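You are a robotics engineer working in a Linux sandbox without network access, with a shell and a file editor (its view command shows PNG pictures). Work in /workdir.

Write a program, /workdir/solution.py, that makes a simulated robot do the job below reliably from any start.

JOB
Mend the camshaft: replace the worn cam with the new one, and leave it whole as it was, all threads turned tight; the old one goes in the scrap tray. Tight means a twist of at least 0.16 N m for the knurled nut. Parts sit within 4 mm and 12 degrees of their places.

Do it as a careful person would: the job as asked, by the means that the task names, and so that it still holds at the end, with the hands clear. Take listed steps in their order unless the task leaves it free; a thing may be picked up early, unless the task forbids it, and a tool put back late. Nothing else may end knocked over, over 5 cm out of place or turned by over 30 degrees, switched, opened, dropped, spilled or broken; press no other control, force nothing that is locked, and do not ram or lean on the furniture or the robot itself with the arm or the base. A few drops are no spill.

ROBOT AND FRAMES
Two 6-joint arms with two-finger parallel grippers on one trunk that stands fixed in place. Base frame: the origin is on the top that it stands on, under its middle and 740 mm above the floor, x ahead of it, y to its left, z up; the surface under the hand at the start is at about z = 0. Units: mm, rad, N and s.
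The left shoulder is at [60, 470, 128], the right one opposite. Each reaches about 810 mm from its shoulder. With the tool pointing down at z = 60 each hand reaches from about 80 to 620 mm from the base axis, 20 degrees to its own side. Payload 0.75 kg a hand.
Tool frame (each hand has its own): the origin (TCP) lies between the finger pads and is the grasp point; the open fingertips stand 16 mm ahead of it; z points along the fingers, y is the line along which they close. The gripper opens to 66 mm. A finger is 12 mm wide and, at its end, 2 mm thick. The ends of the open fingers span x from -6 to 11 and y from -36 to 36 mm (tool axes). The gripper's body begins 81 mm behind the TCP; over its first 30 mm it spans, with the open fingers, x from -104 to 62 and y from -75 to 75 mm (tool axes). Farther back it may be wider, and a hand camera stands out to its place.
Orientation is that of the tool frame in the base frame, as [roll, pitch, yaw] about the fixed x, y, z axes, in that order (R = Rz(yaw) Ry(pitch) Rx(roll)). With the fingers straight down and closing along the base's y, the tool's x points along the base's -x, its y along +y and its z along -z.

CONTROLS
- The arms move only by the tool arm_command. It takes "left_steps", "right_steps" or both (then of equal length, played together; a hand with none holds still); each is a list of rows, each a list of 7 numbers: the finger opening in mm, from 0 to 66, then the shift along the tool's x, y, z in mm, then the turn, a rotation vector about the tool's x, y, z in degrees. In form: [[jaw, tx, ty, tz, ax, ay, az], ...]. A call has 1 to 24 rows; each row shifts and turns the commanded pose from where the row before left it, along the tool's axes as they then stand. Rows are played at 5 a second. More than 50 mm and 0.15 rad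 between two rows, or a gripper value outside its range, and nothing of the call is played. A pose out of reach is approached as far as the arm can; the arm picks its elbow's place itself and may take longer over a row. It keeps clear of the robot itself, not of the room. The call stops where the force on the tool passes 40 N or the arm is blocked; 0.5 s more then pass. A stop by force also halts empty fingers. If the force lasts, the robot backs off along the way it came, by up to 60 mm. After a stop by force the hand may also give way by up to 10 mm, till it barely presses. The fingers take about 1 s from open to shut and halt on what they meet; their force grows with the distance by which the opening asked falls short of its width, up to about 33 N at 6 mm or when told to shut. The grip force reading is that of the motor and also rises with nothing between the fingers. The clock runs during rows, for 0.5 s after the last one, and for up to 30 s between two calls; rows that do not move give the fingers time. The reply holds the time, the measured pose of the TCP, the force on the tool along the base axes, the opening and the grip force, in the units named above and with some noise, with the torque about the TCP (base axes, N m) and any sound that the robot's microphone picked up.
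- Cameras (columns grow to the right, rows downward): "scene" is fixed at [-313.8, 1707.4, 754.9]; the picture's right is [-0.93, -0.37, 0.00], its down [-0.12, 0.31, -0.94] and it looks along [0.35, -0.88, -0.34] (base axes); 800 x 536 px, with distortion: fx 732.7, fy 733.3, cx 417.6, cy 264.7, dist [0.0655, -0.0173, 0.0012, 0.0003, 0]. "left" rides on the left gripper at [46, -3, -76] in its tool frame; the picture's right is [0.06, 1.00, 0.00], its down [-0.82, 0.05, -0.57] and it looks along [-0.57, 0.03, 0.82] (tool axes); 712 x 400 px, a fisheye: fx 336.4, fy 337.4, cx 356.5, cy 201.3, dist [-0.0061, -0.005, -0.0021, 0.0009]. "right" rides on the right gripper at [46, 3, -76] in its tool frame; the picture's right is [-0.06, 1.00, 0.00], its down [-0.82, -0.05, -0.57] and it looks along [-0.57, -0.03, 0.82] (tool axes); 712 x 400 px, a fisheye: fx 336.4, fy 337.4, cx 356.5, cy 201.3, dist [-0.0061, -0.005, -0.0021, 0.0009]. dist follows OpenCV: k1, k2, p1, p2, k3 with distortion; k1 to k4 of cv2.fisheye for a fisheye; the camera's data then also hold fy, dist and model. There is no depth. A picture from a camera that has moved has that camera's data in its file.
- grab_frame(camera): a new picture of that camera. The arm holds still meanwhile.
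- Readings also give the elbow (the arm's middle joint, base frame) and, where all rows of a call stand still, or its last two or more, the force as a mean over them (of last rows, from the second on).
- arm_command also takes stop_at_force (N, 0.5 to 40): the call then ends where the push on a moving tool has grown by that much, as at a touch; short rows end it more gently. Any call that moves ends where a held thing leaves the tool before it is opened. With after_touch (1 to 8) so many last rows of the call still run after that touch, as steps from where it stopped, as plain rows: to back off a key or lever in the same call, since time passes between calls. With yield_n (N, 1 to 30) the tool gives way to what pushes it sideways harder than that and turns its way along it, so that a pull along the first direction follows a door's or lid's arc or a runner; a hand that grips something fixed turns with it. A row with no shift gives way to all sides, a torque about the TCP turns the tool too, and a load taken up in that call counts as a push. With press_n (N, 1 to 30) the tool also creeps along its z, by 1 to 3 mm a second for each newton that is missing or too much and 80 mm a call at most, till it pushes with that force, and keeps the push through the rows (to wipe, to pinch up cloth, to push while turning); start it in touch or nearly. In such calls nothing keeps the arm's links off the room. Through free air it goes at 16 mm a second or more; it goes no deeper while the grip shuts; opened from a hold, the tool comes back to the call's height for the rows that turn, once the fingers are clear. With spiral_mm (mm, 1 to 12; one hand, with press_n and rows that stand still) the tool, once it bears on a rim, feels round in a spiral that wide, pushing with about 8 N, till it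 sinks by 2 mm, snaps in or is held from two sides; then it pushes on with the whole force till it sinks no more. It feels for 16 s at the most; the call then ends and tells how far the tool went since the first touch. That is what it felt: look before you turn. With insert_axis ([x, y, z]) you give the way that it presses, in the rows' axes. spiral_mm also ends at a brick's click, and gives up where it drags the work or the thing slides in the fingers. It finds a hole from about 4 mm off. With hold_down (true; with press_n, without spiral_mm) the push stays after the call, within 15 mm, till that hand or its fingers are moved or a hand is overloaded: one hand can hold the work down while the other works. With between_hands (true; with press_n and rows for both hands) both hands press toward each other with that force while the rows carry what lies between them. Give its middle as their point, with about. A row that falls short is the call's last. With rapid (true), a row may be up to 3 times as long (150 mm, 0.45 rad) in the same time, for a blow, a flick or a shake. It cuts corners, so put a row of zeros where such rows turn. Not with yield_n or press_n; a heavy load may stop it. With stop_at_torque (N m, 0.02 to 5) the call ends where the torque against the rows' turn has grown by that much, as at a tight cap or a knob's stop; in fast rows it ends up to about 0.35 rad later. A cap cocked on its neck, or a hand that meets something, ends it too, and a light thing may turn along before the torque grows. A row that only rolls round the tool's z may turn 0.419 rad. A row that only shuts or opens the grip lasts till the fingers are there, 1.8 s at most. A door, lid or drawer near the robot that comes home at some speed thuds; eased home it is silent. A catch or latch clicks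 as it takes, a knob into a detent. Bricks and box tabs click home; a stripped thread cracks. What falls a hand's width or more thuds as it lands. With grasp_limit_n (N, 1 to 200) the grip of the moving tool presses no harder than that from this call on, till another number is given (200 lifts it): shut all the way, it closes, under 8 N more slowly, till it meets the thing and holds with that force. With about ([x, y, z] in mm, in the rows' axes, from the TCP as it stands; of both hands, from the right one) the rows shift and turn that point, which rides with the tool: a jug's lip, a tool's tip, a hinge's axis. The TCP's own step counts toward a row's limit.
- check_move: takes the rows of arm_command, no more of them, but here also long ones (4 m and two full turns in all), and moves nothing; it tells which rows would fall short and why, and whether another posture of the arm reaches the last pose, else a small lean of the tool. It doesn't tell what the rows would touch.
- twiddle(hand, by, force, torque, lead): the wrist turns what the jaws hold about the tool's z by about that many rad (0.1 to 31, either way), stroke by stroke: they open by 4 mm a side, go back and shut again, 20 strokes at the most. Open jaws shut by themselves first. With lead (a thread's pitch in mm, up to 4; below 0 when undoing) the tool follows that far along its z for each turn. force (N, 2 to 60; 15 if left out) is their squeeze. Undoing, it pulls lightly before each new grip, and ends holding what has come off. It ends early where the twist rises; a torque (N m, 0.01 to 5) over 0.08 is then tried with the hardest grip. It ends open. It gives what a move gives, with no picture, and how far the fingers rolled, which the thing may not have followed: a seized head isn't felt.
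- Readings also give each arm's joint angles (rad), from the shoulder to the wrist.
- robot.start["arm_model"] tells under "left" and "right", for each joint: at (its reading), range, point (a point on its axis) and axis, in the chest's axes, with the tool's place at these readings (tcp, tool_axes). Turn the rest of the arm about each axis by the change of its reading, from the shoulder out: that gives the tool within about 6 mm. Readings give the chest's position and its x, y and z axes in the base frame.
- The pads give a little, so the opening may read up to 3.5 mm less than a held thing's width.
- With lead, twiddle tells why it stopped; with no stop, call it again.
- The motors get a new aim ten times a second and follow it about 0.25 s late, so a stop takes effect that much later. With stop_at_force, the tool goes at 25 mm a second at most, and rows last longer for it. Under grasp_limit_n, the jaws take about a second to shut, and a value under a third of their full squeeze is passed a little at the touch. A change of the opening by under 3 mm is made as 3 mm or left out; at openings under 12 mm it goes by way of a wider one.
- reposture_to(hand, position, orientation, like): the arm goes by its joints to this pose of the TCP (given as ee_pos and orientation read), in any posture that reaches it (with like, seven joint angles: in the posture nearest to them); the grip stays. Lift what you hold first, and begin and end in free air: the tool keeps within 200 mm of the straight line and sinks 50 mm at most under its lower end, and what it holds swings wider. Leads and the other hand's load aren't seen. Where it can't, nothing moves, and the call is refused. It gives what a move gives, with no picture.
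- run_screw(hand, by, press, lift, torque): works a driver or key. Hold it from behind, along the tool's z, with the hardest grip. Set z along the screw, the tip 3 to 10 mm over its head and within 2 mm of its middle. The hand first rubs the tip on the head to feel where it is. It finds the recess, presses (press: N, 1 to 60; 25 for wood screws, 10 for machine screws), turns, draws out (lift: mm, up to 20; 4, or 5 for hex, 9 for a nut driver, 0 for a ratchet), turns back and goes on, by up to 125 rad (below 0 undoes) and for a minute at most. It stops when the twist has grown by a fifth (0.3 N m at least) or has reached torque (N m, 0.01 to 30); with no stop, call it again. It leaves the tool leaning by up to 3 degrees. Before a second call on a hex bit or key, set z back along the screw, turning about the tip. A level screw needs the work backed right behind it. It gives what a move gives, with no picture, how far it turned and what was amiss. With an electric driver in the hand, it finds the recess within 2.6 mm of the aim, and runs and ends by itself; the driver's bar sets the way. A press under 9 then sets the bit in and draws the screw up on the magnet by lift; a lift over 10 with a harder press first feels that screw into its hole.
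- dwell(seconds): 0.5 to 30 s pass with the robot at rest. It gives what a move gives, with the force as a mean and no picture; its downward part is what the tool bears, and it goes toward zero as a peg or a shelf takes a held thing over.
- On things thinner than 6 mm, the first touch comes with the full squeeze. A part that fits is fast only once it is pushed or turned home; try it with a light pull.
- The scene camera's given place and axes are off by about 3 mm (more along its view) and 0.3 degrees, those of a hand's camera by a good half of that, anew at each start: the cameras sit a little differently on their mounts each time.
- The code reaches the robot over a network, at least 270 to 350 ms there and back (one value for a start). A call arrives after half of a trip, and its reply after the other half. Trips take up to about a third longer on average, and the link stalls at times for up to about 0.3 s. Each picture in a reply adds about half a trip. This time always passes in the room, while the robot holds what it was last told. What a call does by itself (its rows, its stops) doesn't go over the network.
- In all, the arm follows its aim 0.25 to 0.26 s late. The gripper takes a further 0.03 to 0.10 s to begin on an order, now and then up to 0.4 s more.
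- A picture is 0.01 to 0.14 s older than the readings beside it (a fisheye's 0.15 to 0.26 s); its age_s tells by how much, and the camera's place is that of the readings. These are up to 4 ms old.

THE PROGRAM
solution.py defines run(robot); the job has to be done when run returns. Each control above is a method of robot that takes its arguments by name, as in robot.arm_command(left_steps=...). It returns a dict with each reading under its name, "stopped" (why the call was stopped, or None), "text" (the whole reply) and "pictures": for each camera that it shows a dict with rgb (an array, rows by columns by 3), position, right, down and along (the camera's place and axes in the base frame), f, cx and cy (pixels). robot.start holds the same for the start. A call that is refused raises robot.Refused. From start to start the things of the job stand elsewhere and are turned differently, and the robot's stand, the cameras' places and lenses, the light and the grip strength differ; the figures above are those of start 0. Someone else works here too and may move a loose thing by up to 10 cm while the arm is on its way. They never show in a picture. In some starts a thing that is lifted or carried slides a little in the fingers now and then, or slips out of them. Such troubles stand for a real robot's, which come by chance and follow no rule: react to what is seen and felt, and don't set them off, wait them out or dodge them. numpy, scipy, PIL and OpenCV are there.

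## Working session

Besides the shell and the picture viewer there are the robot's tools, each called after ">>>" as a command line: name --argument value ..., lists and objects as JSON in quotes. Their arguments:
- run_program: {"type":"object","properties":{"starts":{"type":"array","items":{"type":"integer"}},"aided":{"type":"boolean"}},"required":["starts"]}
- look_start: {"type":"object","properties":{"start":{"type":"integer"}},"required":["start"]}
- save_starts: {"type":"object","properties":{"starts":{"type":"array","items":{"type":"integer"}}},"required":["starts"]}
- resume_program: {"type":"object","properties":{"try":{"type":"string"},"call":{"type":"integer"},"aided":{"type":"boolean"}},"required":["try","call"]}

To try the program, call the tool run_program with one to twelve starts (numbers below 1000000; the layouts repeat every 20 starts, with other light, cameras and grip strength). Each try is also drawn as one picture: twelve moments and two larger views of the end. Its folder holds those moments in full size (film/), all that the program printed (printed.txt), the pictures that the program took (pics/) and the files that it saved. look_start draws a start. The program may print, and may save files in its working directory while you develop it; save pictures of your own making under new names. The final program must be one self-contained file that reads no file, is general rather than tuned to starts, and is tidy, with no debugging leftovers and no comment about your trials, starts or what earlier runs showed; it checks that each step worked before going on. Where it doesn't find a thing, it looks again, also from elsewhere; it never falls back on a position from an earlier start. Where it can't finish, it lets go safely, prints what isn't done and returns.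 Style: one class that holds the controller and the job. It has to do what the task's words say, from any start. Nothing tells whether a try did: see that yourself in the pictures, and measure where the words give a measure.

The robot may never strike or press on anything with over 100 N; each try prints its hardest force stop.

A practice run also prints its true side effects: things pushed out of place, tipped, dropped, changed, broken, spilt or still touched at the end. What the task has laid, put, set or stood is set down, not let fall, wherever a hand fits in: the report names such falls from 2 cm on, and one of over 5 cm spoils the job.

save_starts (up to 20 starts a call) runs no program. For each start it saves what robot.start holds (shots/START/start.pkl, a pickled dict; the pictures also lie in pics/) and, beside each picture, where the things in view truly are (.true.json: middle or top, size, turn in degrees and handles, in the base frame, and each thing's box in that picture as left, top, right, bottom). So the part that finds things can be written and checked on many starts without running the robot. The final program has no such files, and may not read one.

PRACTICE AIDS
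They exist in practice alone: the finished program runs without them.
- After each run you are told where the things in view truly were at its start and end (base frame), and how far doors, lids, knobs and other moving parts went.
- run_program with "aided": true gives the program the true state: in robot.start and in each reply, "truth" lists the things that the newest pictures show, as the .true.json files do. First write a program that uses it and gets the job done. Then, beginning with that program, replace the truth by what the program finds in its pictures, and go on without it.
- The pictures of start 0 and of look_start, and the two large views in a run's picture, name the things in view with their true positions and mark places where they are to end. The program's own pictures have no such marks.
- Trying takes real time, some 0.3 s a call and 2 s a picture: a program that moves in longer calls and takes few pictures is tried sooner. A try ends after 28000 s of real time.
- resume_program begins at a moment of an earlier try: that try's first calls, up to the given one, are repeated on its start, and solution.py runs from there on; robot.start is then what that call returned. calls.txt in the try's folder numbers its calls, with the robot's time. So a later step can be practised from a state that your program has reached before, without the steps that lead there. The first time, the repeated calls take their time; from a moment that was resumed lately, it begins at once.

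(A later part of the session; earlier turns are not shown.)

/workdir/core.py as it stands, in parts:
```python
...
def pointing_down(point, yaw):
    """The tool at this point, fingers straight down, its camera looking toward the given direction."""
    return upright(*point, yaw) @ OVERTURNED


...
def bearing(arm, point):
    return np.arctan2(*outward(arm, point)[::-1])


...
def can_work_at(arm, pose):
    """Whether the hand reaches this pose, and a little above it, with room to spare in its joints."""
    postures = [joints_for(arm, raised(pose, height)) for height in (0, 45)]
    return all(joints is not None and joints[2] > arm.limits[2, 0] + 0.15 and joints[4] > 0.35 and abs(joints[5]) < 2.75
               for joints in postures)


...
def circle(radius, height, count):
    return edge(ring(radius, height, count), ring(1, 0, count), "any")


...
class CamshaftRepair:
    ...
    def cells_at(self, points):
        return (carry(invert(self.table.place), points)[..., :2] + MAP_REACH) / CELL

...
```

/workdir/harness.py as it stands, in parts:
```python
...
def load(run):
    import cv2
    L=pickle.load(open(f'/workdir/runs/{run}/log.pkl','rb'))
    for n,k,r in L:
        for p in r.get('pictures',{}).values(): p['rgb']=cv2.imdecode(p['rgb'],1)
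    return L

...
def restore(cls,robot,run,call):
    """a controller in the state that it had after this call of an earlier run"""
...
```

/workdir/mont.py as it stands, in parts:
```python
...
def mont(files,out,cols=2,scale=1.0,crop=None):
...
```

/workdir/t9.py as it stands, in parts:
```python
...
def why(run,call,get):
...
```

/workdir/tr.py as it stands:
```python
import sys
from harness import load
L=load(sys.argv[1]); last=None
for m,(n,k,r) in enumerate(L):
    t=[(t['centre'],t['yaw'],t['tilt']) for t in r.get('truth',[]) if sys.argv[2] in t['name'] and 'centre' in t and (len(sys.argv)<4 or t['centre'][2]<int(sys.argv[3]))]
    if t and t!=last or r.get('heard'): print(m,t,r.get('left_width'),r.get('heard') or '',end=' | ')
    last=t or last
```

>>> run_program --starts '[27,39,40,146,247,348,449,550,651,752,853,954]' --aided true

```text
start 27: the program ran to its end; ended at 716 s after 367 calls; force stops 0; side effects: none; picture: runs/034_start27/film.png
truly, at the start (base frame, mm): blue cam middle [291.0, 90.0, 65.0], turned -90.0 degrees; cam spacer middle [295.0, 90.0, 76.0], turned -90.0 degrees; white cam middle [297.0, 93.0, 86.0], turned 150.0 degrees; cam spacer middle [295.0, 90.0, 97.0], turned -90.0 degrees; new cam middle [391.0, -35.0, 6.0], turned -90.0 degrees; cam spacer middle [295.0, 90.0, 117.0], turned -90.0 degrees; green cam middle [293.0, 93.0, 128.0], turned -150.0 degrees; cam spacer middle [295.0, 90.0, 138.0], turned -90.0 degrees; yellow cam middle [293.0, 87.0, 149.0], turned -30.0 degrees; knurled nut middle [295.0, 90.0, 165.0], turned -90.0 degrees; worn cam middle [297.0, 87.0, 107.0], turned 30.0 degrees; scrap tray top [351.0, -221.0, 4.0], turned -106.0 degrees; cam switch housing middle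 [307.0, 90.0, 85.0], turned -90.0 degrees; scrap tray middle [351.0, -221.0, 18.0], turned -106.0 degrees
truly, at the end (base frame, mm): blue cam middle [290.0, 91.0, 65.0], turned -90.0 degrees; cam spacer middle [294.0, 91.0, 76.0], turned -90.0 degrees; white cam middle [296.0, 95.0, 86.0], turned 150.0 degrees; cam spacer middle [294.0, 91.0, 97.0], turned -90.0 degrees; new cam middle [296.0, 88.0, 107.0], turned 30.0 degrees; cam spacer middle [294.0, 92.0, 117.0], turned -97.0 degrees; green cam middle [292.0, 95.0, 128.0], turned -150.0 degrees; cam spacer middle [293.0, 91.0, 138.0], turned -82.0 degrees; yellow cam middle [292.0, 88.0, 149.0], turned -31.0 degrees; knurled nut middle [294.0, 91.0, 165.0], turned -155.0 degrees; worn cam middle [367.0, -234.0, 10.0], turned 97.0 degrees; scrap tray top [351.0, -221.0, 4.0], turned -106.0 degrees; timing chart middle [540.0, 404.0, 133.0], turned -94.0 degrees; scrap tray middle [351.0, -221.0, 18.0], turned -106.0 degrees

start 39: the program ran to its end; ended at 523 s after 249 calls; force stops 0; side effects: none; picture: runs/034_start39/film.png
truly, at the start (base frame, mm): blue cam middle [191.0, 90.0, 65.0], turned -90.0 degrees; cam spacer middle [195.0, 90.0, 76.0], turned -90.0 degrees; white cam middle [197.0, 93.0, 86.0], turned 150.0 degrees; cam spacer middle [195.0, 90.0, 97.0], turned -90.0 degrees; new cam middle [237.0, -65.0, 6.0], turned -168.0 degrees; cam spacer middle [195.0, 90.0, 117.0], turned -90.0 degrees; green cam middle [193.0, 93.0, 128.0], turned -150.0 degrees; cam spacer middle [195.0, 90.0, 138.0], turned -90.0 degrees; yellow cam middle [193.0, 87.0, 149.0], turned -30.0 degrees; knurled nut middle [195.0, 90.0, 165.0], turned -90.0 degrees; worn cam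 middle [197.0, 87.0, 107.0], turned 30.0 degrees; scrap tray top [145.0, -209.0, 4.0], turned -114.0 degrees; cam switch housing middle [207.0, 90.0, 85.0], turned -90.0 degrees; timing chart middle [351.0, 431.0, 133.0], turned -79.0 degrees; scrap tray middle [145.0, -209.0, 18.0], turned -114.0 degrees
truly, at the end (base frame, mm): blue cam middle [191.0, 90.0, 65.0], turned -90.0 degrees; cam spacer middle [195.0, 90.0, 76.0], turned -90.0 degrees; white cam middle [197.0, 94.0, 86.0], turned 150.0 degrees; cam spacer middle [195.0, 90.0, 97.0], turned -90.0 degrees; new cam middle [197.0, 87.0, 107.0], turned 30.0 degrees; cam spacer middle [194.0, 91.0, 118.0], turned -118.0 degrees; green cam middle [-119.0, 336.0, 6.0], turned 119.0 degrees; cam spacer middle [-30.0, 197.0, 5.0], turned 149.0 degrees; yellow cam middle [60.0, 229.0, 6.0], turned 180.0 degrees; knurled nut middle [149.0, 254.0, 9.0], turned 124.0 degrees; worn cam middle [145.0, -207.0, 10.0], turned -174.0 degrees; scrap tray top [145.0, -209.0, 4.0], turned -114.0 degrees; timing chart middle [351.0, 431.0, 133.0], turned -79.0 degrees; scrap tray middle [145.0, -209.0, 18.0], turned -114.0 degrees
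Stopped: neither hand can get at the green cam. Not done: fit the green cam, fit the upper spacer, fit the yellow cam, tighten the nut.

start 40: the program ran to its end; ended at 763 s after 371 calls; force stops 0; side effects: none; picture: runs/034_start40/film.png
truly, at the start (base frame, mm): blue cam middle [241.0, 90.0, 65.0], turned -90.0 degrees; cam spacer middle [245.0, 90.0, 76.0], turned -90.0 degrees; white cam middle [247.0, 93.0, 86.0], turned 150.0 degrees; cam spacer middle [245.0, 90.0, 97.0], turned -90.0 degrees; new cam middle [215.0, -130.0, 6.0], turned 144.0 degrees; cam spacer middle [245.0, 90.0, 117.0], turned -90.0 degrees; green cam middle [243.0, 93.0, 128.0], turned -150.0 degrees; cam spacer middle [245.0, 90.0, 138.0], turned -90.0 degrees; yellow cam middle [243.0, 87.0, 149.0], turned -30.0 degrees; knurled nut middle [245.0, 90.0, 165.0], turned -90.0 degrees; worn cam middle [247.0, 87.0, 107.0], turned 30.0 degrees; scrap tray top [415.0, -130.0, 4.0], turned -110.0 degrees; cam switch housing middle [257.0, 90.0, 85.0], turned -90.0 degrees; scrap tray middle [415.0, -130.0, 18.0], turned -110.0 degrees; timing chart middle [410.0, 460.0, 133.0], turned -108.0 degrees
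truly, at the end (base frame, mm): blue cam middle [239.0, 92.0, 65.0], turned -91.0 degrees; cam spacer middle [243.0, 92.0, 76.0], turned -91.0 degrees; white cam middle [245.0, 96.0, 86.0], turned 149.0 degrees; cam spacer middle [243.0, 92.0, 97.0], turned -91.0 degrees; new cam middle [245.0, 89.0, 107.0], turned 30.0 degrees; cam spacer middle [243.0, 92.0, 118.0], turned -83.0 degrees; green cam middle [241.0, 96.0, 128.0], turned -151.0 degrees; cam spacer middle [243.0, 93.0, 139.0], turned -90.0 degrees; yellow cam middle [241.0, 89.0, 149.0], turned -32.0 degrees; knurled nut middle [243.0, 92.0, 163.0], turned 161.0 degrees; worn cam middle [418.0, -130.0, 10.0], turned 100.0 degrees; timing chart middle [410.0, 460.0, 133.0], turned -108.0 degrees

start 146: the program ran to its end; ended at 924 s after 460 calls; force stops 0; side effects: none; picture: runs/034_start146/film.png
truly, at the start (base frame, mm): blue cam middle [291.0, 90.0, 65.0], turned -90.0 degrees; cam spacer middle [295.0, 90.0, 76.0], turned -90.0 degrees; white cam middle [297.0, 93.0, 86.0], turned 150.0 degrees; cam spacer middle [295.0, 90.0, 97.0], turned -90.0 degrees; new cam middle [156.0, -110.0, 6.0], turned -67.0 degrees; cam spacer middle [295.0, 90.0, 117.0], turned -90.0 degrees; green cam middle [293.0, 93.0, 128.0], turned -150.0 degrees; cam spacer middle [295.0, 90.0, 138.0], turned -90.0 degrees; yellow cam middle [293.0, 87.0, 149.0], turned -30.0 degrees; knurled nut middle [295.0, 90.0, 165.0], turned -90.0 degrees; worn cam middle [297.0, 87.0, 107.0], turned 30.0 degrees; scrap tray top [456.0, -100.0, 4.0], turned -77.0 degrees; cam switch housing middle [307.0, 90.0, 85.0], turned -90.0 degrees; scrap tray middle [456.0, -100.0, 18.0], turned -77.0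 degrees; timing chart middle [457.0, 429.0, 133.0], turned -76.0 degrees
truly, at the end (base frame, mm): blue cam middle [289.0, 92.0, 65.0], turned -91.0 degrees; cam spacer middle [293.0, 92.0, 76.0], turned -91.0 degrees; white cam middle [295.0, 95.0, 86.0], turned 149.0 degrees; cam spacer middle [293.0, 92.0, 97.0], turned -91.0 degrees; new cam middle [295.0, 88.0, 107.0], turned 31.0 degrees; cam spacer middle [293.0, 92.0, 117.0], turned -98.0 degrees; green cam middle [291.0, 95.0, 128.0], turned -150.0 degrees; cam spacer middle [293.0, 92.0, 138.0], turned -90.0 degrees; yellow cam middle [291.0, 88.0, 149.0], turned -31.0 degrees; knurled nut middle [293.0, 92.0, 165.0], turned 96.0 degrees; worn cam middle [454.0, -101.0, 10.0], turned -80.0 degrees; timing chart middle [457.0, 429.0, 133.0], turned -76.0 degrees

start 247: the program ran to its end; ended at 742 s after 376 calls; force stops 0; side effects: none; picture: runs/034_start247/film.png
truly, at the start (base frame, mm): blue cam middle [291.0, 90.0, 65.0], turned -90.0 degrees; cam spacer middle [295.0, 90.0, 76.0], turned -90.0 degrees; white cam middle [297.0, 94.0, 86.0], turned 150.0 degrees; cam spacer middle [295.0, 90.0, 97.0], turned -90.0 degrees; new cam middle [391.0, -35.0, 6.0], turned -90.0 degrees; cam spacer middle [295.0, 90.0, 117.0], turned -90.0 degrees; green cam middle [293.0, 94.0, 128.0], turned -150.0 degrees; cam spacer middle [295.0, 90.0, 138.0], turned -90.0 degrees; yellow cam middle [293.0, 87.0, 149.0], turned -30.0 degrees; knurled nut middle [295.0, 90.0, 165.0], turned -90.0 degrees; worn cam middle [297.0, 87.0, 107.0], turned 30.0 degrees; scrap tray top [351.0, -221.0, 4.0], turned -106.0 degrees; cam switch housing middle [307.0, 90.0, 85.0],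 turned -90.0 degrees; scrap tray middle [351.0, -221.0, 18.0], turned -106.0 degrees
truly, at the end (base frame, mm): blue cam middle [290.0, 90.0, 65.0], turned -90.0 degrees; cam spacer middle [294.0, 90.0, 76.0], turned -90.0 degrees; white cam middle [296.0, 94.0, 86.0], turned 150.0 degrees; cam spacer middle [294.0, 90.0, 97.0], turned -90.0 degrees; new cam middle [296.0, 87.0, 107.0], turned 31.0 degrees; cam spacer middle [294.0, 90.0, 118.0], turned -150.0 degrees; green cam middle [292.0, 94.0, 128.0], turned -151.0 degrees; cam spacer middle [294.0, 90.0, 139.0], turned -62.0 degrees; yellow cam middle [292.0, 87.0, 149.0], turned -31.0 degrees; knurled nut middle [294.0, 91.0, 163.0], turned 93.0 degrees; worn cam middle [353.0, -221.0, 10.0], turned 71.0 degrees; scrap tray top [351.0, -221.0, 4.0], turned -106.0 degrees; timing chart middle [539.0, 405.0, 133.0], turned -94.0 degrees; scrap tray middle [351.0, -221.0, 18.0], turned -106.0 degrees

start 348: the program ran to its end; ended at 774 s after 393 calls; force stops 1, the hardest at 53 N; side effects: none; picture: runs/034_start348/film.png
truly, at the start (base frame, mm): blue cam middle [141.0, 40.0, 65.0], turned -90.0 degrees; cam spacer middle [145.0, 40.0, 76.0], turned -90.0 degrees; white cam middle [147.0, 43.0, 86.0], turned 150.0 degrees; cam spacer middle [145.0, 40.0, 97.0], turned -90.0 degrees; new cam middle [142.0, -124.0, 6.0], turned 80.0 degrees; cam spacer middle [145.0, 40.0, 117.0], turned -90.0 degrees; green cam middle [143.0, 43.0, 128.0], turned -150.0 degrees; cam spacer middle [145.0, 40.0, 138.0], turned -90.0 degrees; yellow cam middle [143.0, 37.0, 149.0], turned -30.0 degrees; knurled nut middle [145.0, 40.0, 165.0], turned -90.0 degrees; worn cam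 middle [147.0, 37.0, 107.0], turned 30.0 degrees; scrap tray top [312.0, -246.0, 4.0], turned -88.0 degrees; cam switch housing middle [157.0, 40.0, 85.0], turned -90.0 degrees; scrap tray middle [312.0, -246.0, 18.0], turned -88.0 degrees; timing chart middle [293.0, 411.0, 133.0], turned -93.0 degrees
truly, at the end (base frame, mm): blue cam middle [140.0, 42.0, 65.0], turned -91.0 degrees; cam spacer middle [144.0, 42.0, 76.0], turned -91.0 degrees; white cam middle [146.0, 45.0, 86.0], turned 149.0 degrees; cam spacer middle [144.0, 42.0, 97.0], turned -91.0 degrees; new cam middle [146.0, 38.0, 107.0], turned 30.0 degrees; cam spacer middle [144.0, 42.0, 118.0], turned -91.0 degrees; green cam middle [142.0, 45.0, 128.0], turned -151.0 degrees; cam spacer middle [144.0, 42.0, 139.0], turned -90.0 degrees; yellow cam middle [142.0, 38.0, 149.0], turned -32.0 degrees; knurled nut middle [144.0, 42.0, 163.0], turned 177.0 degrees; timing chart middle [293.0, 411.0, 133.0], turned -93.0 degrees; scrap tray middle [311.0, -251.0, 18.0], turned -88.0 degrees

start 449: the program ran to its end; ended at 735 s after 356 calls; force stops 0; side effects: none; picture: runs/034_start449/film.png
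truly, at the start (base frame, mm): blue cam middle [291.0, 90.0, 65.0], turned -90.0 degrees; cam spacer middle [295.0, 90.0, 76.0], turned -90.0 degrees; white cam middle [297.0, 93.0, 86.0], turned 150.0 degrees; cam spacer middle [295.0, 90.0, 97.0], turned -90.0 degrees; new cam middle [95.0, -140.0, 6.0], turned 40.0 degrees; cam spacer middle [295.0, 90.0, 117.0], turned -90.0 degrees; green cam middle [293.0, 93.0, 128.0], turned -150.0 degrees; cam spacer middle [295.0, 90.0, 138.0], turned -90.0 degrees; yellow cam middle [293.0, 87.0, 149.0], turned -30.0 degrees; knurled nut middle [295.0, 90.0, 165.0], turned -90.0 degrees; worn cam middle [297.0, 87.0, 107.0], turned 30.0 degrees; scrap tray top [349.0, -173.0, 4.0], turned -79.0 degrees; cam switch housing middle [307.0, 90.0, 85.0], turned -90.0 degrees; timing chart middle [498.0, 413.0, 133.0], turned -93.0 degrees; scrap tray middle [349.0, -173.0, 18.0], turned -79.0 degrees
truly, at the end (base frame, mm): blue cam middle [290.0, 91.0, 65.0], turned -90.0 degrees; cam spacer middle [294.0, 91.0, 76.0], turned -90.0 degrees; white cam middle [296.0, 95.0, 86.0], turned 150.0 degrees; cam spacer middle [294.0, 91.0, 97.0], turned -90.0 degrees; new cam middle [296.0, 88.0, 107.0], turned 30.0 degrees; cam spacer middle [293.0, 92.0, 117.0], turned -90.0 degrees; green cam middle [292.0, 95.0, 128.0], turned -150.0 degrees; cam spacer middle [294.0, 92.0, 138.0], turned -90.0 degrees; yellow cam middle [292.0, 88.0, 149.0], turned -31.0 degrees; knurled nut middle [294.0, 91.0, 165.0], turned -177.0 degrees; worn cam middle [359.0, -170.0, 10.0], turned 101.0 degrees; scrap tray top [347.0, -170.0, 4.0], turned -79.0 degrees; timing chart middle [498.0, 413.0, 133.0], turned -93.0 degrees; scrap tray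 middle [347.0, -170.0, 18.0], turned -79.0 degrees

start 550: the program ran to its end; ended at 812 s after 381 calls; force stops 0; side effects: none; picture: runs/034_start550/film.png
truly, at the start (base frame, mm): blue cam middle [241.0, 90.0, 65.0], turned -90.0 degrees; cam spacer middle [245.0, 90.0, 76.0], turned -90.0 degrees; white cam middle [247.0, 94.0, 86.0], turned 150.0 degrees; cam spacer middle [245.0, 90.0, 97.0], turned -90.0 degrees; new cam middle [386.0, -98.0, 6.0], turned 2.0 degrees; cam spacer middle [245.0, 90.0, 117.0], turned -90.0 degrees; green cam middle [243.0, 94.0, 128.0], turned -150.0 degrees; cam spacer middle [245.0, 90.0, 138.0], turned -90.0 degrees; yellow cam middle [243.0, 87.0, 149.0], turned -30.0 degrees; knurled nut middle [245.0, 90.0, 165.0], turned -90.0 degrees; worn cam middle [247.0, 87.0, 107.0], turned 30.0 degrees; scrap tray top [417.0, -235.0, 4.0], turned -60.0 degrees; cam switch housing middle [257.0, 90.0, 85.0], turned -90.0 degrees; timing chart middle [415.0, 418.0, 133.0], turned -101.0 degrees; scrap tray middle [417.0, -235.0, 18.0], turned -60.0 degrees
truly, at the end (base frame, mm): blue cam middle [240.0, 91.0, 65.0], turned -90.0 degrees; cam spacer middle [244.0, 91.0, 76.0], turned -90.0 degrees; white cam middle [246.0, 95.0, 86.0], turned 150.0 degrees; cam spacer middle [244.0, 91.0, 97.0], turned -90.0 degrees; new cam middle [246.0, 88.0, 107.0], turned 31.0 degrees; cam spacer middle [244.0, 91.0, 118.0], turned -96.0 degrees; green cam middle [242.0, 95.0, 128.0], turned -151.0 degrees; cam spacer middle [244.0, 91.0, 139.0], turned -92.0 degrees; yellow cam middle [242.0, 87.0, 149.0], turned -31.0 degrees; knurled nut middle [244.0, 91.0, 163.0], turned -129.0 degrees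; worn cam middle [422.0, -235.0, 10.0], turned 91.0 degrees; scrap tray top [417.0, -235.0, 4.0], turned -60.0 degrees; timing chart middle [415.0, 418.0, 133.0], turned -101.0 degrees; scrap tray middle [417.0, -235.0, 18.0], turned -60.0 degrees

start 651: the program ran to its end; ended at 702 s after 346 calls; force stops 0; side effects: none; picture: runs/034_start651/film.png
truly, at the start (base frame, mm): blue cam middle [241.0, 90.0, 65.0], turned -90.0 degrees; cam spacer middle [245.0, 90.0, 76.0], turned -90.0 degrees; white cam middle [247.0, 93.0, 86.0], turned 150.0 degrees; cam spacer middle [245.0, 90.0, 97.0], turned -90.0 degrees; new cam middle [155.0, -82.0, 6.0], turned -75.0 degrees; cam spacer middle [245.0, 90.0, 117.0], turned -90.0 degrees; green cam middle [243.0, 93.0, 128.0], turned -150.0 degrees; cam spacer middle [245.0, 90.0, 138.0], turned -90.0 degrees; yellow cam middle [243.0, 87.0, 149.0], turned -30.0 degrees; knurled nut middle [245.0, 90.0, 165.0], turned -90.0 degrees; worn cam middle [247.0, 87.0, 107.0], turned 30.0 degrees; scrap tray top [423.0, -234.0, 4.0], turned -125.0 degrees; cam switch housing middle [257.0, 90.0, 85.0], turned -90.0 degrees; scrap tray middle [423.0, -234.0, 18.0], turned -125.0 degrees; timing chart middle [484.0, 448.0, 133.0], turned -87.0 degrees
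truly, at the end (base frame, mm): blue cam middle [240.0, 91.0, 65.0], turned -90.0 degrees; cam spacer middle [244.0, 91.0, 76.0], turned -90.0 degrees; white cam middle [246.0, 94.0, 86.0], turned 150.0 degrees; cam spacer middle [244.0, 91.0, 97.0], turned -90.0 degrees; new cam middle [246.0, 87.0, 107.0], turned 31.0 degrees; cam spacer middle [244.0, 91.0, 117.0], turned -90.0 degrees; green cam middle [242.0, 94.0, 128.0], turned -147.0 degrees; cam spacer middle [244.0, 91.0, 138.0], turned -91.0 degrees; yellow cam middle [243.0, 87.0, 149.0], turned -31.0 degrees; knurled nut middle [244.0, 91.0, 165.0], turned -165.0 degrees; worn cam middle [425.0, -237.0, 10.0], turned 51.0 degrees; scrap tray top [423.0, -234.0, 4.0], turned -125.0 degrees; timing chart middle [484.0, 448.0, 133.0], turned -87.0 degrees; scrap tray middle [423.0, -234.0, 18.0], turned -125.0 degrees

start 752: the program ran to its end; ended at 703 s after 358 calls; force stops 0; side effects: none; picture: runs/034_start752/film.png
truly, at the start (base frame, mm): blue cam middle [191.0, 90.0, 65.0], turned -90.0 degrees; cam spacer middle [195.0, 90.0, 76.0], turned -90.0 degrees; white cam middle [197.0, 94.0, 86.0], turned 150.0 degrees; cam spacer middle [195.0, 90.0, 97.0], turned -90.0 degrees; new cam middle [149.0, -64.0, 6.0], turned -11.0 degrees; cam spacer middle [195.0, 90.0, 117.0], turned -90.0 degrees; green cam middle [193.0, 94.0, 128.0], turned -150.0 degrees; cam spacer middle [195.0, 90.0, 138.0], turned -90.0 degrees; yellow cam middle [193.0, 87.0, 149.0], turned -30.0 degrees; knurled nut middle [195.0, 90.0, 165.0], turned -90.0 degrees; worn cam middle [197.0, 87.0, 107.0], turned 30.0 degrees; scrap tray top [211.0, -241.0, 4.0], turned -78.0 degrees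; timing chart middle [462.0, 318.0, 133.0], turned -87.0 degrees; cam switch housing middle [207.0, 90.0, 85.0], turned -90.0 degrees; scrap tray middle [211.0, -241.0, 18.0], turned -78.0 degrees
truly, at the end (base frame, mm): blue cam middle [190.0, 91.0, 65.0], turned -90.0 degrees; cam spacer middle [194.0, 91.0, 76.0], turned -91.0 degrees; white cam middle [196.0, 95.0, 86.0], turned 149.0 degrees; cam spacer middle [194.0, 91.0, 97.0], turned -91.0 degrees; new cam middle [196.0, 88.0, 107.0], turned 30.0 degrees; cam spacer middle [193.0, 91.0, 118.0], turned -61.0 degrees; green cam middle [192.0, 95.0, 128.0], turned -151.0 degrees; cam spacer middle [193.0, 92.0, 139.0], turned -91.0 degrees; yellow cam middle [192.0, 88.0, 149.0], turned -32.0 degrees; knurled nut middle [194.0, 92.0, 163.0], turned 150.0 degrees; worn cam middle [218.0, -245.0, 10.0], turned 71.0 degrees; scrap tray top [211.0, -244.0, 4.0], turned -78.0 degrees; timing chart middle [462.0, 318.0, 133.0], turned -87.0 degrees; scrap tray middle [211.0, -244.0, 18.0], turned -78.0 degrees

start 853: the program ran to its end; ended at 757 s after 371 calls; force stops 0; side effects: none; picture: runs/034_start853/film.png
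truly, at the start (base frame, mm): blue cam middle [341.0, 40.0, 65.0], turned -90.0 degrees; cam spacer middle [345.0, 40.0, 76.0], turned -90.0 degrees; white cam middle [347.0, 44.0, 86.0], turned 150.0 degrees; cam spacer middle [345.0, 40.0, 97.0], turned -90.0 degrees; new cam middle [369.0, -116.0, 6.0], turned 146.0 degrees; cam spacer middle [345.0, 40.0, 117.0], turned -90.0 degrees; green cam middle [343.0, 44.0, 128.0], turned -150.0 degrees; cam spacer middle [345.0, 40.0, 138.0], turned -90.0 degrees; yellow cam middle [343.0, 37.0, 149.0], turned -30.0 degrees; knurled nut middle [345.0, 40.0, 165.0], turned -90.0 degrees; worn cam middle [347.0, 37.0, 107.0], turned 30.0 degrees; scrap tray top [174.0, -131.0, 4.0], turned -126.0 degrees; cam switch housing middle [357.0, 40.0, 85.0], turned -90.0 degrees; scrap tray middle [174.0, -131.0, 18.0], turned -126.0 degrees
truly, at the end (base frame, mm): blue cam middle [340.0, 41.0, 65.0], turned -90.0 degrees; cam spacer middle [344.0, 41.0, 76.0], turned -90.0 degrees; white cam middle [346.0, 45.0, 86.0], turned 150.0 degrees; cam spacer middle [344.0, 41.0, 97.0], turned -91.0 degrees; new cam middle [346.0, 38.0, 107.0], turned 31.0 degrees; cam spacer middle [343.0, 41.0, 118.0], turned -62.0 degrees; green cam middle [342.0, 45.0, 128.0], turned -150.0 degrees; cam spacer middle [343.0, 41.0, 139.0], turned -99.0 degrees; yellow cam middle [341.0, 38.0, 149.0], turned -32.0 degrees; knurled nut middle [344.0, 41.0, 163.0], turned -151.0 degrees; worn cam middle [177.0, -126.0, 10.0], turned 172.0 degrees; scrap tray top [174.0, -131.0, 4.0], turned -126.0 degrees

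start 954: the program ran to its end; ended at 480 s after 185 calls; force stops 0; side effects: none; picture: runs/034_start954/film.png
truly, at the start (base frame, mm): blue cam middle [141.0, 40.0, 65.0], turned -90.0 degrees; cam spacer middle [145.0, 40.0, 76.0], turned -90.0 degrees; white cam middle [147.0, 43.0, 86.0], turned 150.0 degrees; cam spacer middle [145.0, 40.0, 97.0], turned -90.0 degrees; new cam middle [4.0, -112.0, 6.0], turned -58.0 degrees; green cam middle [143.0, 43.0, 128.0], turned -150.0 degrees; cam spacer middle [145.0, 40.0, 138.0], turned -90.0 degrees; yellow cam middle [143.0, 37.0, 149.0], turned -30.0 degrees; knurled nut middle [145.0, 40.0, 165.0], turned -90.0 degrees; worn cam middle [147.0, 37.0, 107.0], turned 30.0 degrees; scrap tray top [257.0, -194.0, 4.0], turned -90.0 degrees; cam switch housing middle [157.0, 40.0, 85.0], turned -90.0 degrees; scrap tray middle [257.0, -194.0, 18.0], turned -90.0 degrees; timing chart middle [370.0, 327.0, 133.0], turned -94.0 degrees
truly, at the end (base frame, mm): blue cam middle [141.0, 41.0, 65.0], turned -90.0 degrees; cam spacer middle [145.0, 41.0, 76.0], turned -90.0 degrees; white cam middle [147.0, 44.0, 86.0], turned 150.0 degrees; cam spacer middle [145.0, 41.0, 97.0], turned -90.0 degrees; new cam middle [4.0, -112.0, 6.0], turned -58.0 degrees; green cam middle [143.0, 44.0, 128.0], turned -150.0 degrees; cam spacer middle [145.0, 41.0, 138.0], turned -90.0 degrees; yellow cam middle [143.0, 37.0, 149.0], turned -30.0 degrees; worn cam middle [147.0, 37.0, 107.0], turned 30.0 degrees; scrap tray top [257.0, -194.0, 4.0], turned -90.0 degrees; timing chart middle [370.0, 327.0, 133.0], turned -94.0 degrees; scrap tray middle [257.0, -194.0, 18.0], turned -90.0 degrees
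Stopped: the nut cannot be found. Not done: take off the nut, take off the yellow cam, take off the upper spacer, take off the green cam, take off the lower spacer, scrap the worn cam, fit the new cam, fit the lower spacer, fit the green cam, fit the upper spacer, fit the yellow cam, tighten the nut.
```

```bash
cd /workdir && grep -n "green" runs/034_start39/out.txt | head -20 | cut -c1-170; python3 tr.py 034_start39 green | cut -c1-700; echo; awk '/undo_nut/,0' runs/034_start954/out.txt | grep -v regrip | head -40 | cut -c1-170; python3 tr.py 034_start954 nut | cut -c1-900; grep -H DROPPED runs/034*/out.txt
```

```text
99:#116 242s park green cam
100:#116 242s   take_off green cam
101:#116 242s     reach_down_shaft green cam
108:#122     grasp left green cam (-2 -2 17.5 -150) -> True w 44.6
244:#228 472s mount green cam
245:#228 472s   fetch left green cam arr
246:#228     choose_grip left green cam arr ->  left tilt 0 True
247:#228 472s     pick left green cam (-2 -2 17.5 -150)
249:#230       sight views green cam (-240 180 0.8 30) 30 -> True  fit 78 0.97 [ 0.2 -1.2 -1.6][0.1 0.2 5.3](-242 180 -0.8 29)
252:#232       grasp left green cam (-2 -2 17.5 -150) -> False w 64.8
254:#235 487s       find_again left green cam
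255:#235 487s         examine left green cam
258:#239           make_out views green cam views -> False -179/0.01/0.00 -177/0.00/0.00 -150/0.01/0.00 -163/0.00/0.00 -177/0.00/0.00
259:#239 493s         search green cam
261:#241 498s           sight_tumbled view green cam (-242 180 0.0 0) 140
262:#241             make_out views green cam views -> True -8/0.22/0.33 18/0.34/0.34 8/0.29/0.31 -2/0.22/0.36 6/0.27/0.38 at [-317.1  244.3    4.1] axis [0. 0. 1.]
263:#241 498s           examine left green cam
266:#246             make_out views green cam views -> True 358/0.78/0.96 18/0.22/0.46 339/0.81/0.95 13/0.28/0.32 -9/0.22/0.32 at [-317.2  244.7    3.1] axis [0. 0. 1.]
267:Stopped: neither hand can get at the green cam. Not done: fit the green cam, fit the upper spacer, fit the yellow cam, tighten the nut.
0 [([193.0, 93.0, 128.0], -150.0, 0)] 65.9  | 39 [([193.0, 94.0, 128.0], -150.0, 0)] 32.4  | 123 [([193.0, 94.0, 197.0], -150.0, 0)] 44.6  | 124 [([-40.0, 271.0, 160.0], 120.0, 1)] 44.6  | 125 [([-42.0, 270.0, 110.0], 120.0, 1)] 44.6  | 126 [([-42.0, 270.0, 109.0], 120.0, 1)] None  | 127 [([-44.0, 271.0, 19.0], 120.0, 1)] 44.6  | 128 [([-44.0, 272.0, 7.0], 120.0, 0)] 44.6  | 129 [([-44.0, 272.0, 6.0], 120.0, 0)] 57.6  | 230 [([-119.0, 336.0, 6.0], 119.0, 0)] 65.9  | 

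#30 51s     undo_nut 
#30 51s       reach_down_shaft nut
#30 51s         face_shaft (-22 0 220.5 0)
#30           travel left (-22 0 220.5 0) -> None [ 1.1 -0.   1.8][-0.2  0.1 -0.1]
#32           sight_housing view -> True  fit 131 0.93 [ 0.2 -0.5  0.5][-0.  -0.   0.1]
#32         slide left (2 0 210.5 0) -> True [ 0.3 -0.6 -0.2][ 0.1  0.1 -0.1] F[0 0 2]
#33         slide left (2 0 190.5 0) 100 -> True [-0.1 -0.4 -0.7][-0.1 -0.  -0.2] F[ 2 -5  2]
#34         slide left (2 0 176.5 0) 40 False -> True [-0.3  0.4 -0.5][-0.1 -0.2 -0.2] F[ 1 -3  3]
#39       roll 2.8 -> True q6 2.79 T -0.02 (0 3 176.0 82)
#44       roll 2.8 -> True q6 2.79 T -0.02 (0 2 180.5 82)
#49       roll 2.8 -> True q6 2.79 T -0.04 (0 3 179.2 82)
#54       roll 2.8 -> True q6 2.79 T 0.0 (0 2 181.5 82)
#59       roll 2.8 -> True q6 2.78 T -0.05 (0 4 179.3 82)
#64       roll 2.8 -> True q6 2.79 T -0.01 (-0 1 185.7 82)
#69       roll 2.8 -> True q6 2.79 T 0.01 (-0 3 182.5 82)
#74       roll 2.8 -> True q6 2.79 T 0.01 (-0 2 184.8 82)
#75       slide left (-0 2 194.8 82) 30 False -> True [ 0.7 -0.4 -1.1][ 0.1  0.1 -0.3] F[ 0  4 -4]
#76       slide left (-0 2 210.8 82) -> True [ 0.2 -0.3  1. ][ 0.  -0.  -0.2] F[ 0  3 -6]
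#77 165s   set_down left
#77     choose_spot left None None -> (-45 165 0.0 -90) 
#79 set_jaw left 66.0 -> None w 65.9
#80 172s locate nut
#80 172s   search nut
#80     travel left (-37 143 230.0 -79) -> None [ 0.2 -0.1  0.4][ 0.   0.2 -0.2]
#84 178s     sight_tumbled view nut (-24 75 0.0 0) 140
#84       make_out views nut views -> False 10/0.00/0.10 12/0.00/0.13 16/0.00/0.17 15/0.00/0.15 10/0.00/0.10
#84 178s     sight_tumbled view nut (72 -36 0.6 1) 420
#84       make_out views nut views -> False -10/0.22/0.20 17/0.33/0.41 28/0.33/0.41 11/0.24/0.43 -36/0.12/0.27
#84     travel left (-89 100 230.0 -21) -> None [-0.3  0.7 -0.8][ 0.1 -0.   0.1]
#86 184s     sight_tumbled view nut (-24 75 0.0 0) 140
#86       make_out views nut views -> False 7/0.12/0.39 8/0.20/0.41 33/0.29/0.50 -3/0.16/0.47 -7/0.13/0.40
#86 184s     sight_tumbled view nut (72 -36 0.6 1) 420
#86       make_out views nut views -> False 7/0.12/0.39 8/0.20/0.41 33/0.29/0.50 -3/0.16/0.47 -7/0.13/0.40
#86     travel left (27 123 230.0 -136) -> None [-1.9  1.1  2. ][0.3 0.4 0.2]
#88 193s     sight_tumbled view nut (-24 75 0.0 0) 140
#88       make_out views nut views -> False -4/0.18/0.32 7/0.23/0.40 28/0.28/0.49 6/0.23/0.49 -19/0.13/0.40
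#88 193s     sight_tumbled view nut (72 -36 0.6 1) 420
#88       make_out views nut views -> False -4/0.18/0.32 7/0.23/0.40 28/0.28/0.49 6/0.23/0.49 -19/0.13/0.40
#88     travel left (-81 34 230.0 36) -> None [-0.1  0.7 -0.7][-0.3  0.  -0.2]
#90 202s     sight_tumbled view nut (-24 75 0.0 0) 140
0 [([145.0, 40.0, 165.0], -90.0, 0)] 65.9  | 39 [([145.0, 40.0, 166.0], -143.0, 0)] 32.4  | 43 [([145.0, 40.0, 166.0], -144.0, 0)] 33.1  | 44 [([145.0, 40.0, 167.0], 177.0, 0)] 33.1  | 49 [([145.0, 40.0, 168.0], 136.0, 0)] 33.1  | 54 [([145.0, 40.0, 169.0], 96.0, 0)] 32.4  | 59 [([145.0, 41.0, 170.0], 56.0, 0)] 33.1  | 64 [([145.0, 41.0, 171.0], 15.0, 0)] 33.1  | 69 [([144.0, 40.0, 172.0], -25.0, 0)] 32.4  | 74 [([145.0, 40.0, 172.0], -64.0, 0)] 33.1  | 75 [([145.0, 39.0, 183.0], -64.0, 0)] 33.1  | 76 [([145.0, 40.0, 197.0], -64.0, 0)] 33.1  | 77 [([-59.0, 364.0, 17.0], -35.0, 90)] 0.0 thud | 78 [([-187.0, 455.0, 17.0], 143.0, 90)] 0.0  | 79 [([-231.0, 488.0, 17.0], -37.0, 90)] 65.9  | 
```

View /workdir/runs/034_start954/film.png

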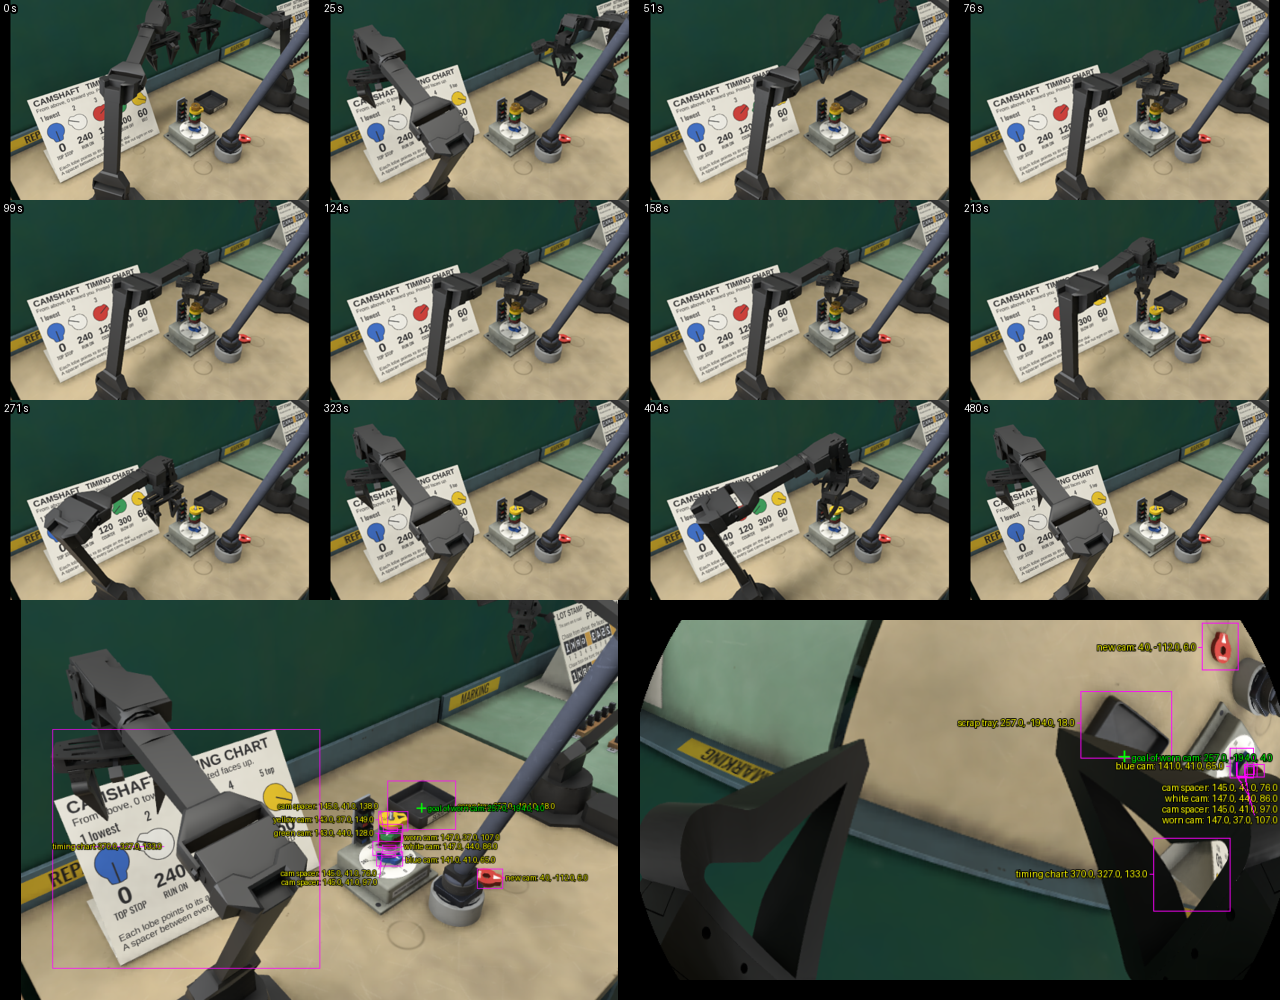

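```bash
cd /workdir && python3 - <<'E'
from t9 import *
j=why('034_start39',245,lambda j:j.upper_parts[2])
print(j.left.limits.round(2).tolist())
L=load('034_start954')
for m in range(75,82): print(m,L[m][0],L[m][2].get('time'),list(L[m][2]['pictures']),L[m][2].get('left_ee_pos'))
ims=[]
for run in ('034_start39','034_start954','034_start853'):
    S=pickle.load(open(f'runs/{run}/states.pkl','rb')); t=S[max(S)]['table']; L=load(run)
    class R: start=L[0][2]
    j=restore(CamshaftRepair,R,run,max(S))
    im=np.dstack([(t.bare>0)*160,(t.bare>0)*160,(t.room==0)*200]).astype(np.uint8)
    im=cv2.resize(im,None,fx=2,fy=2,interpolation=0)
    for a,col in ((j.left,(0,255,0)),(j.right,(255,255,255))):
        for x in np.arange(-600,600,40):
            for y in np.arange(-600,600,40):
                p=np.array([x,y,17.])
                if can_work_at(a,pointing_down(p,bearing(a,p))): cv2.circle(im,tuple((j.cells_at(p)[::-1]*2).astype(int)),2,col,-1)
    for th in j.things:
        if th.place is not None: cv2.circle(im,tuple((j.cells_at(th.place[:3,3])[::-1]*2).astype(int)),7,(0,255,255),1)
    ims.append(im[::-1,::-1].copy())
mont(ims,'v/maps.png',3)
E
```

```text
034_start39 245 [-317.21  244.7     3.09] post [-184.57  -89.69]
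  tilt   0 yaw   59 gap 0.0 [ True False] [ True False] {'room': 0}
  tilt   0 yaw   -1 gap 0.0 [ True False] [ True False] {'room': 0}
  tilt   0 yaw -151 gap 0.0 [ True False] [ True False] {'room': 0}
  tilt   0 yaw  179 gap 0.0 [ True False] [ True False] {'room': 0}
  tilt  15 yaw   59 gap 0.0 [ True False] [ True False] {'room': 0}
[[-2.97, 2.97], [-1.74, 1.14], [0.4, 3.03], [-2.97, 2.97], [-1.75, 2.12], [-2.97, 2.97]]
75 arm_command 163.2 [] [154.6, 46.6, 195.1]
76 arm_command 164.8 [] [154.5, 47.1, 209.0]
77 arm_command 168.7 [] [134.7, 120.3, 199.6]
78 reposture_to 169.8 [] [134.7, 120.3, 199.7]
79 arm_command 171.7 [] [135.0, 119.9, 199.3]
80 arm_command 173.3 [] [135.0, 119.9, 247.5]
81 arm_command 176.6 [] [119.6, 189.5, 248.4]
```

View /workdir/v/maps.png

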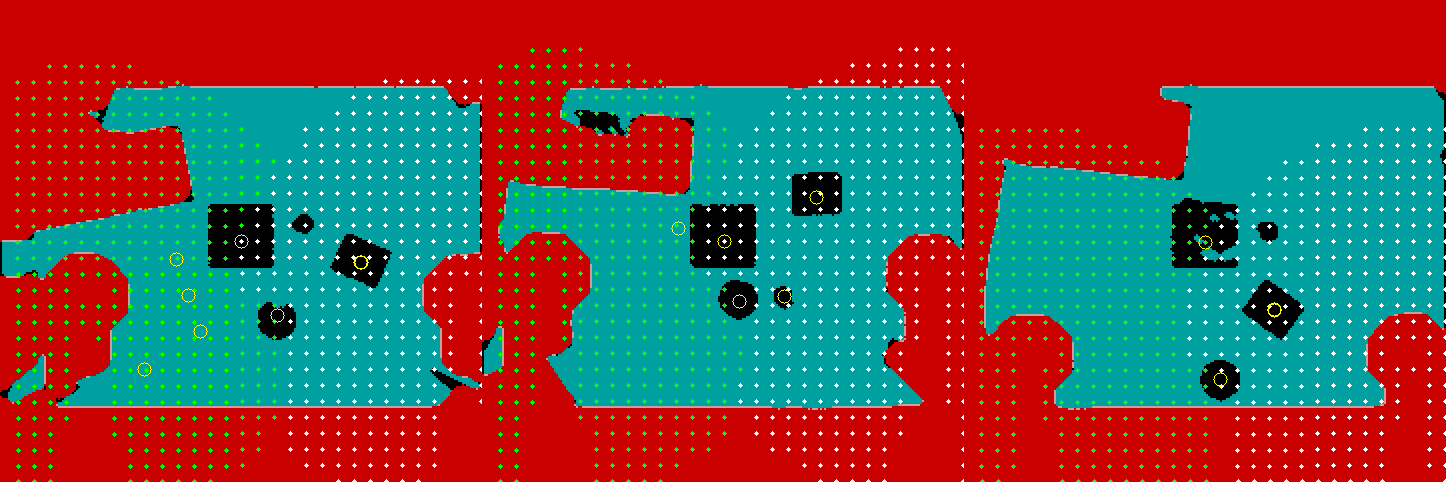

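View /workdir/start0/pics/000_scene.png

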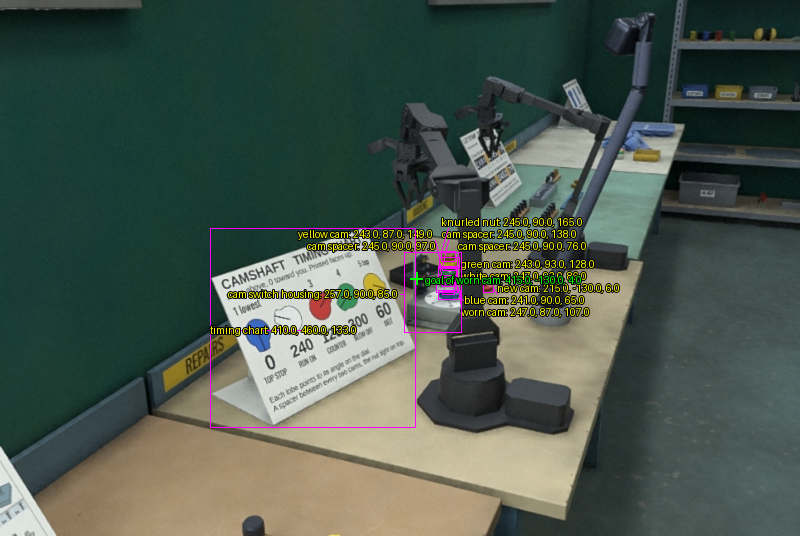

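```bash
cd /workdir && grep -H "STOP" runs/034*/out.txt | grep -v "roll\|pull_tight" | cut -c1-200; python3 - <<'E'
from harness import load
L=load('034_start348')
for m,(n,k,r) in enumerate(L):
    if r.get('stopped') and 'force' in r['stopped']: print(m,r['stopped'][:150],{a:b for a,b in k.items() if 'steps' not in a},r['left_ee_pos'],r['left_contact_force'],r['right_ee_pos'],r['right_contact_force'])
E
python3 tr.py 034_start348 worn | tail -c 500; echo; grep -n "find_again\|search\| locate\|grasp.*False" runs/034_start146/out.txt | cut -c1-150; for s in runs/034*; do echo $s $(grep -c "check_shaft" $s/out.txt) $(awk '/check_shaft/{f=1} /mount|fasten/{f=0} f&&/face_shaft/{a++} f&&/reach_down/{b++} END{print a,b}' $s/out.txt) $(grep -c find_again $s/out.txt); done
```

```text
97 stopped in row 1 (left hand): the force on the tool passed its limit at 53 N (the readings are from after the stop); the commanded pose is now the mea {} [24.7, 259.9, 18.7] [-0.6, 0.5, -1.1] [251.6, -479.3, 329.4] [0.1, -0.1, 0.2]
 [([344.0, 10.0, 160.0], 58.0, 0)] 44.9  | 155 [([344.0, 7.0, 105.0], 58.0, 0)] 44.9  | 157 [([346.0, 8.0, 16.0], 61.0, 0)] 44.9  | 158 [([346.0, 8.0, 6.0], 61.0, 0)] 44.9  | 167 [([346.0, 10.0, 6.0], 61.0, 0)] 58.7  | 168 [([347.0, 8.0, 44.0], 61.0, 0)] 58.7  | 169 [([198.0, -123.0, 221.0], 100.0, 0)] 58.7  | 171 [([315.0, -246.0, 78.0], 61.0, 1)] 58.7  | 172 [([317.0, -250.0, 21.0], 61.0, 1)] 58.7  | 173 [([316.0, -247.0, 10.0], 61.0, 1)] 58.7  | 174 [([315.0, -252.0, 10.0], 61.0, 0)] 58.7  | 
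167:#166       grasp right worn cam (2 -1 17.5 -30) -> False w 65.1
169:#169 347s       find_again right worn cam
174:#173 352s         search worn cam
212:#214 442s     search scrap tray
222:#222 458s   search scrap tray
267:#256 523s   locate new cam
297:#274 556s   locate lower spacer
327:#293 591s   locate green cam
357:#311 624s   locate upper spacer
432:#361 715s   locate yellow cam
445:#365 721s         find_again left nut
450:#369 727s           search nut
496:#405 801s     locate nut
runs/034_start146 6 7 1 2
runs/034_start247 6 7 1 0
runs/034_start27 6 9 1 0
runs/034_start348 6 7 1 1
runs/034_start39 2 2 1
runs/034_start40 6 7 1 0
runs/034_start449 6 9 1 0
runs/034_start550 6 7 1 1
runs/034_start651 6 8 1 0
runs/034_start752 6 7 1 0
runs/034_start853 6 7 1 0
runs/034_start954 0 0
```

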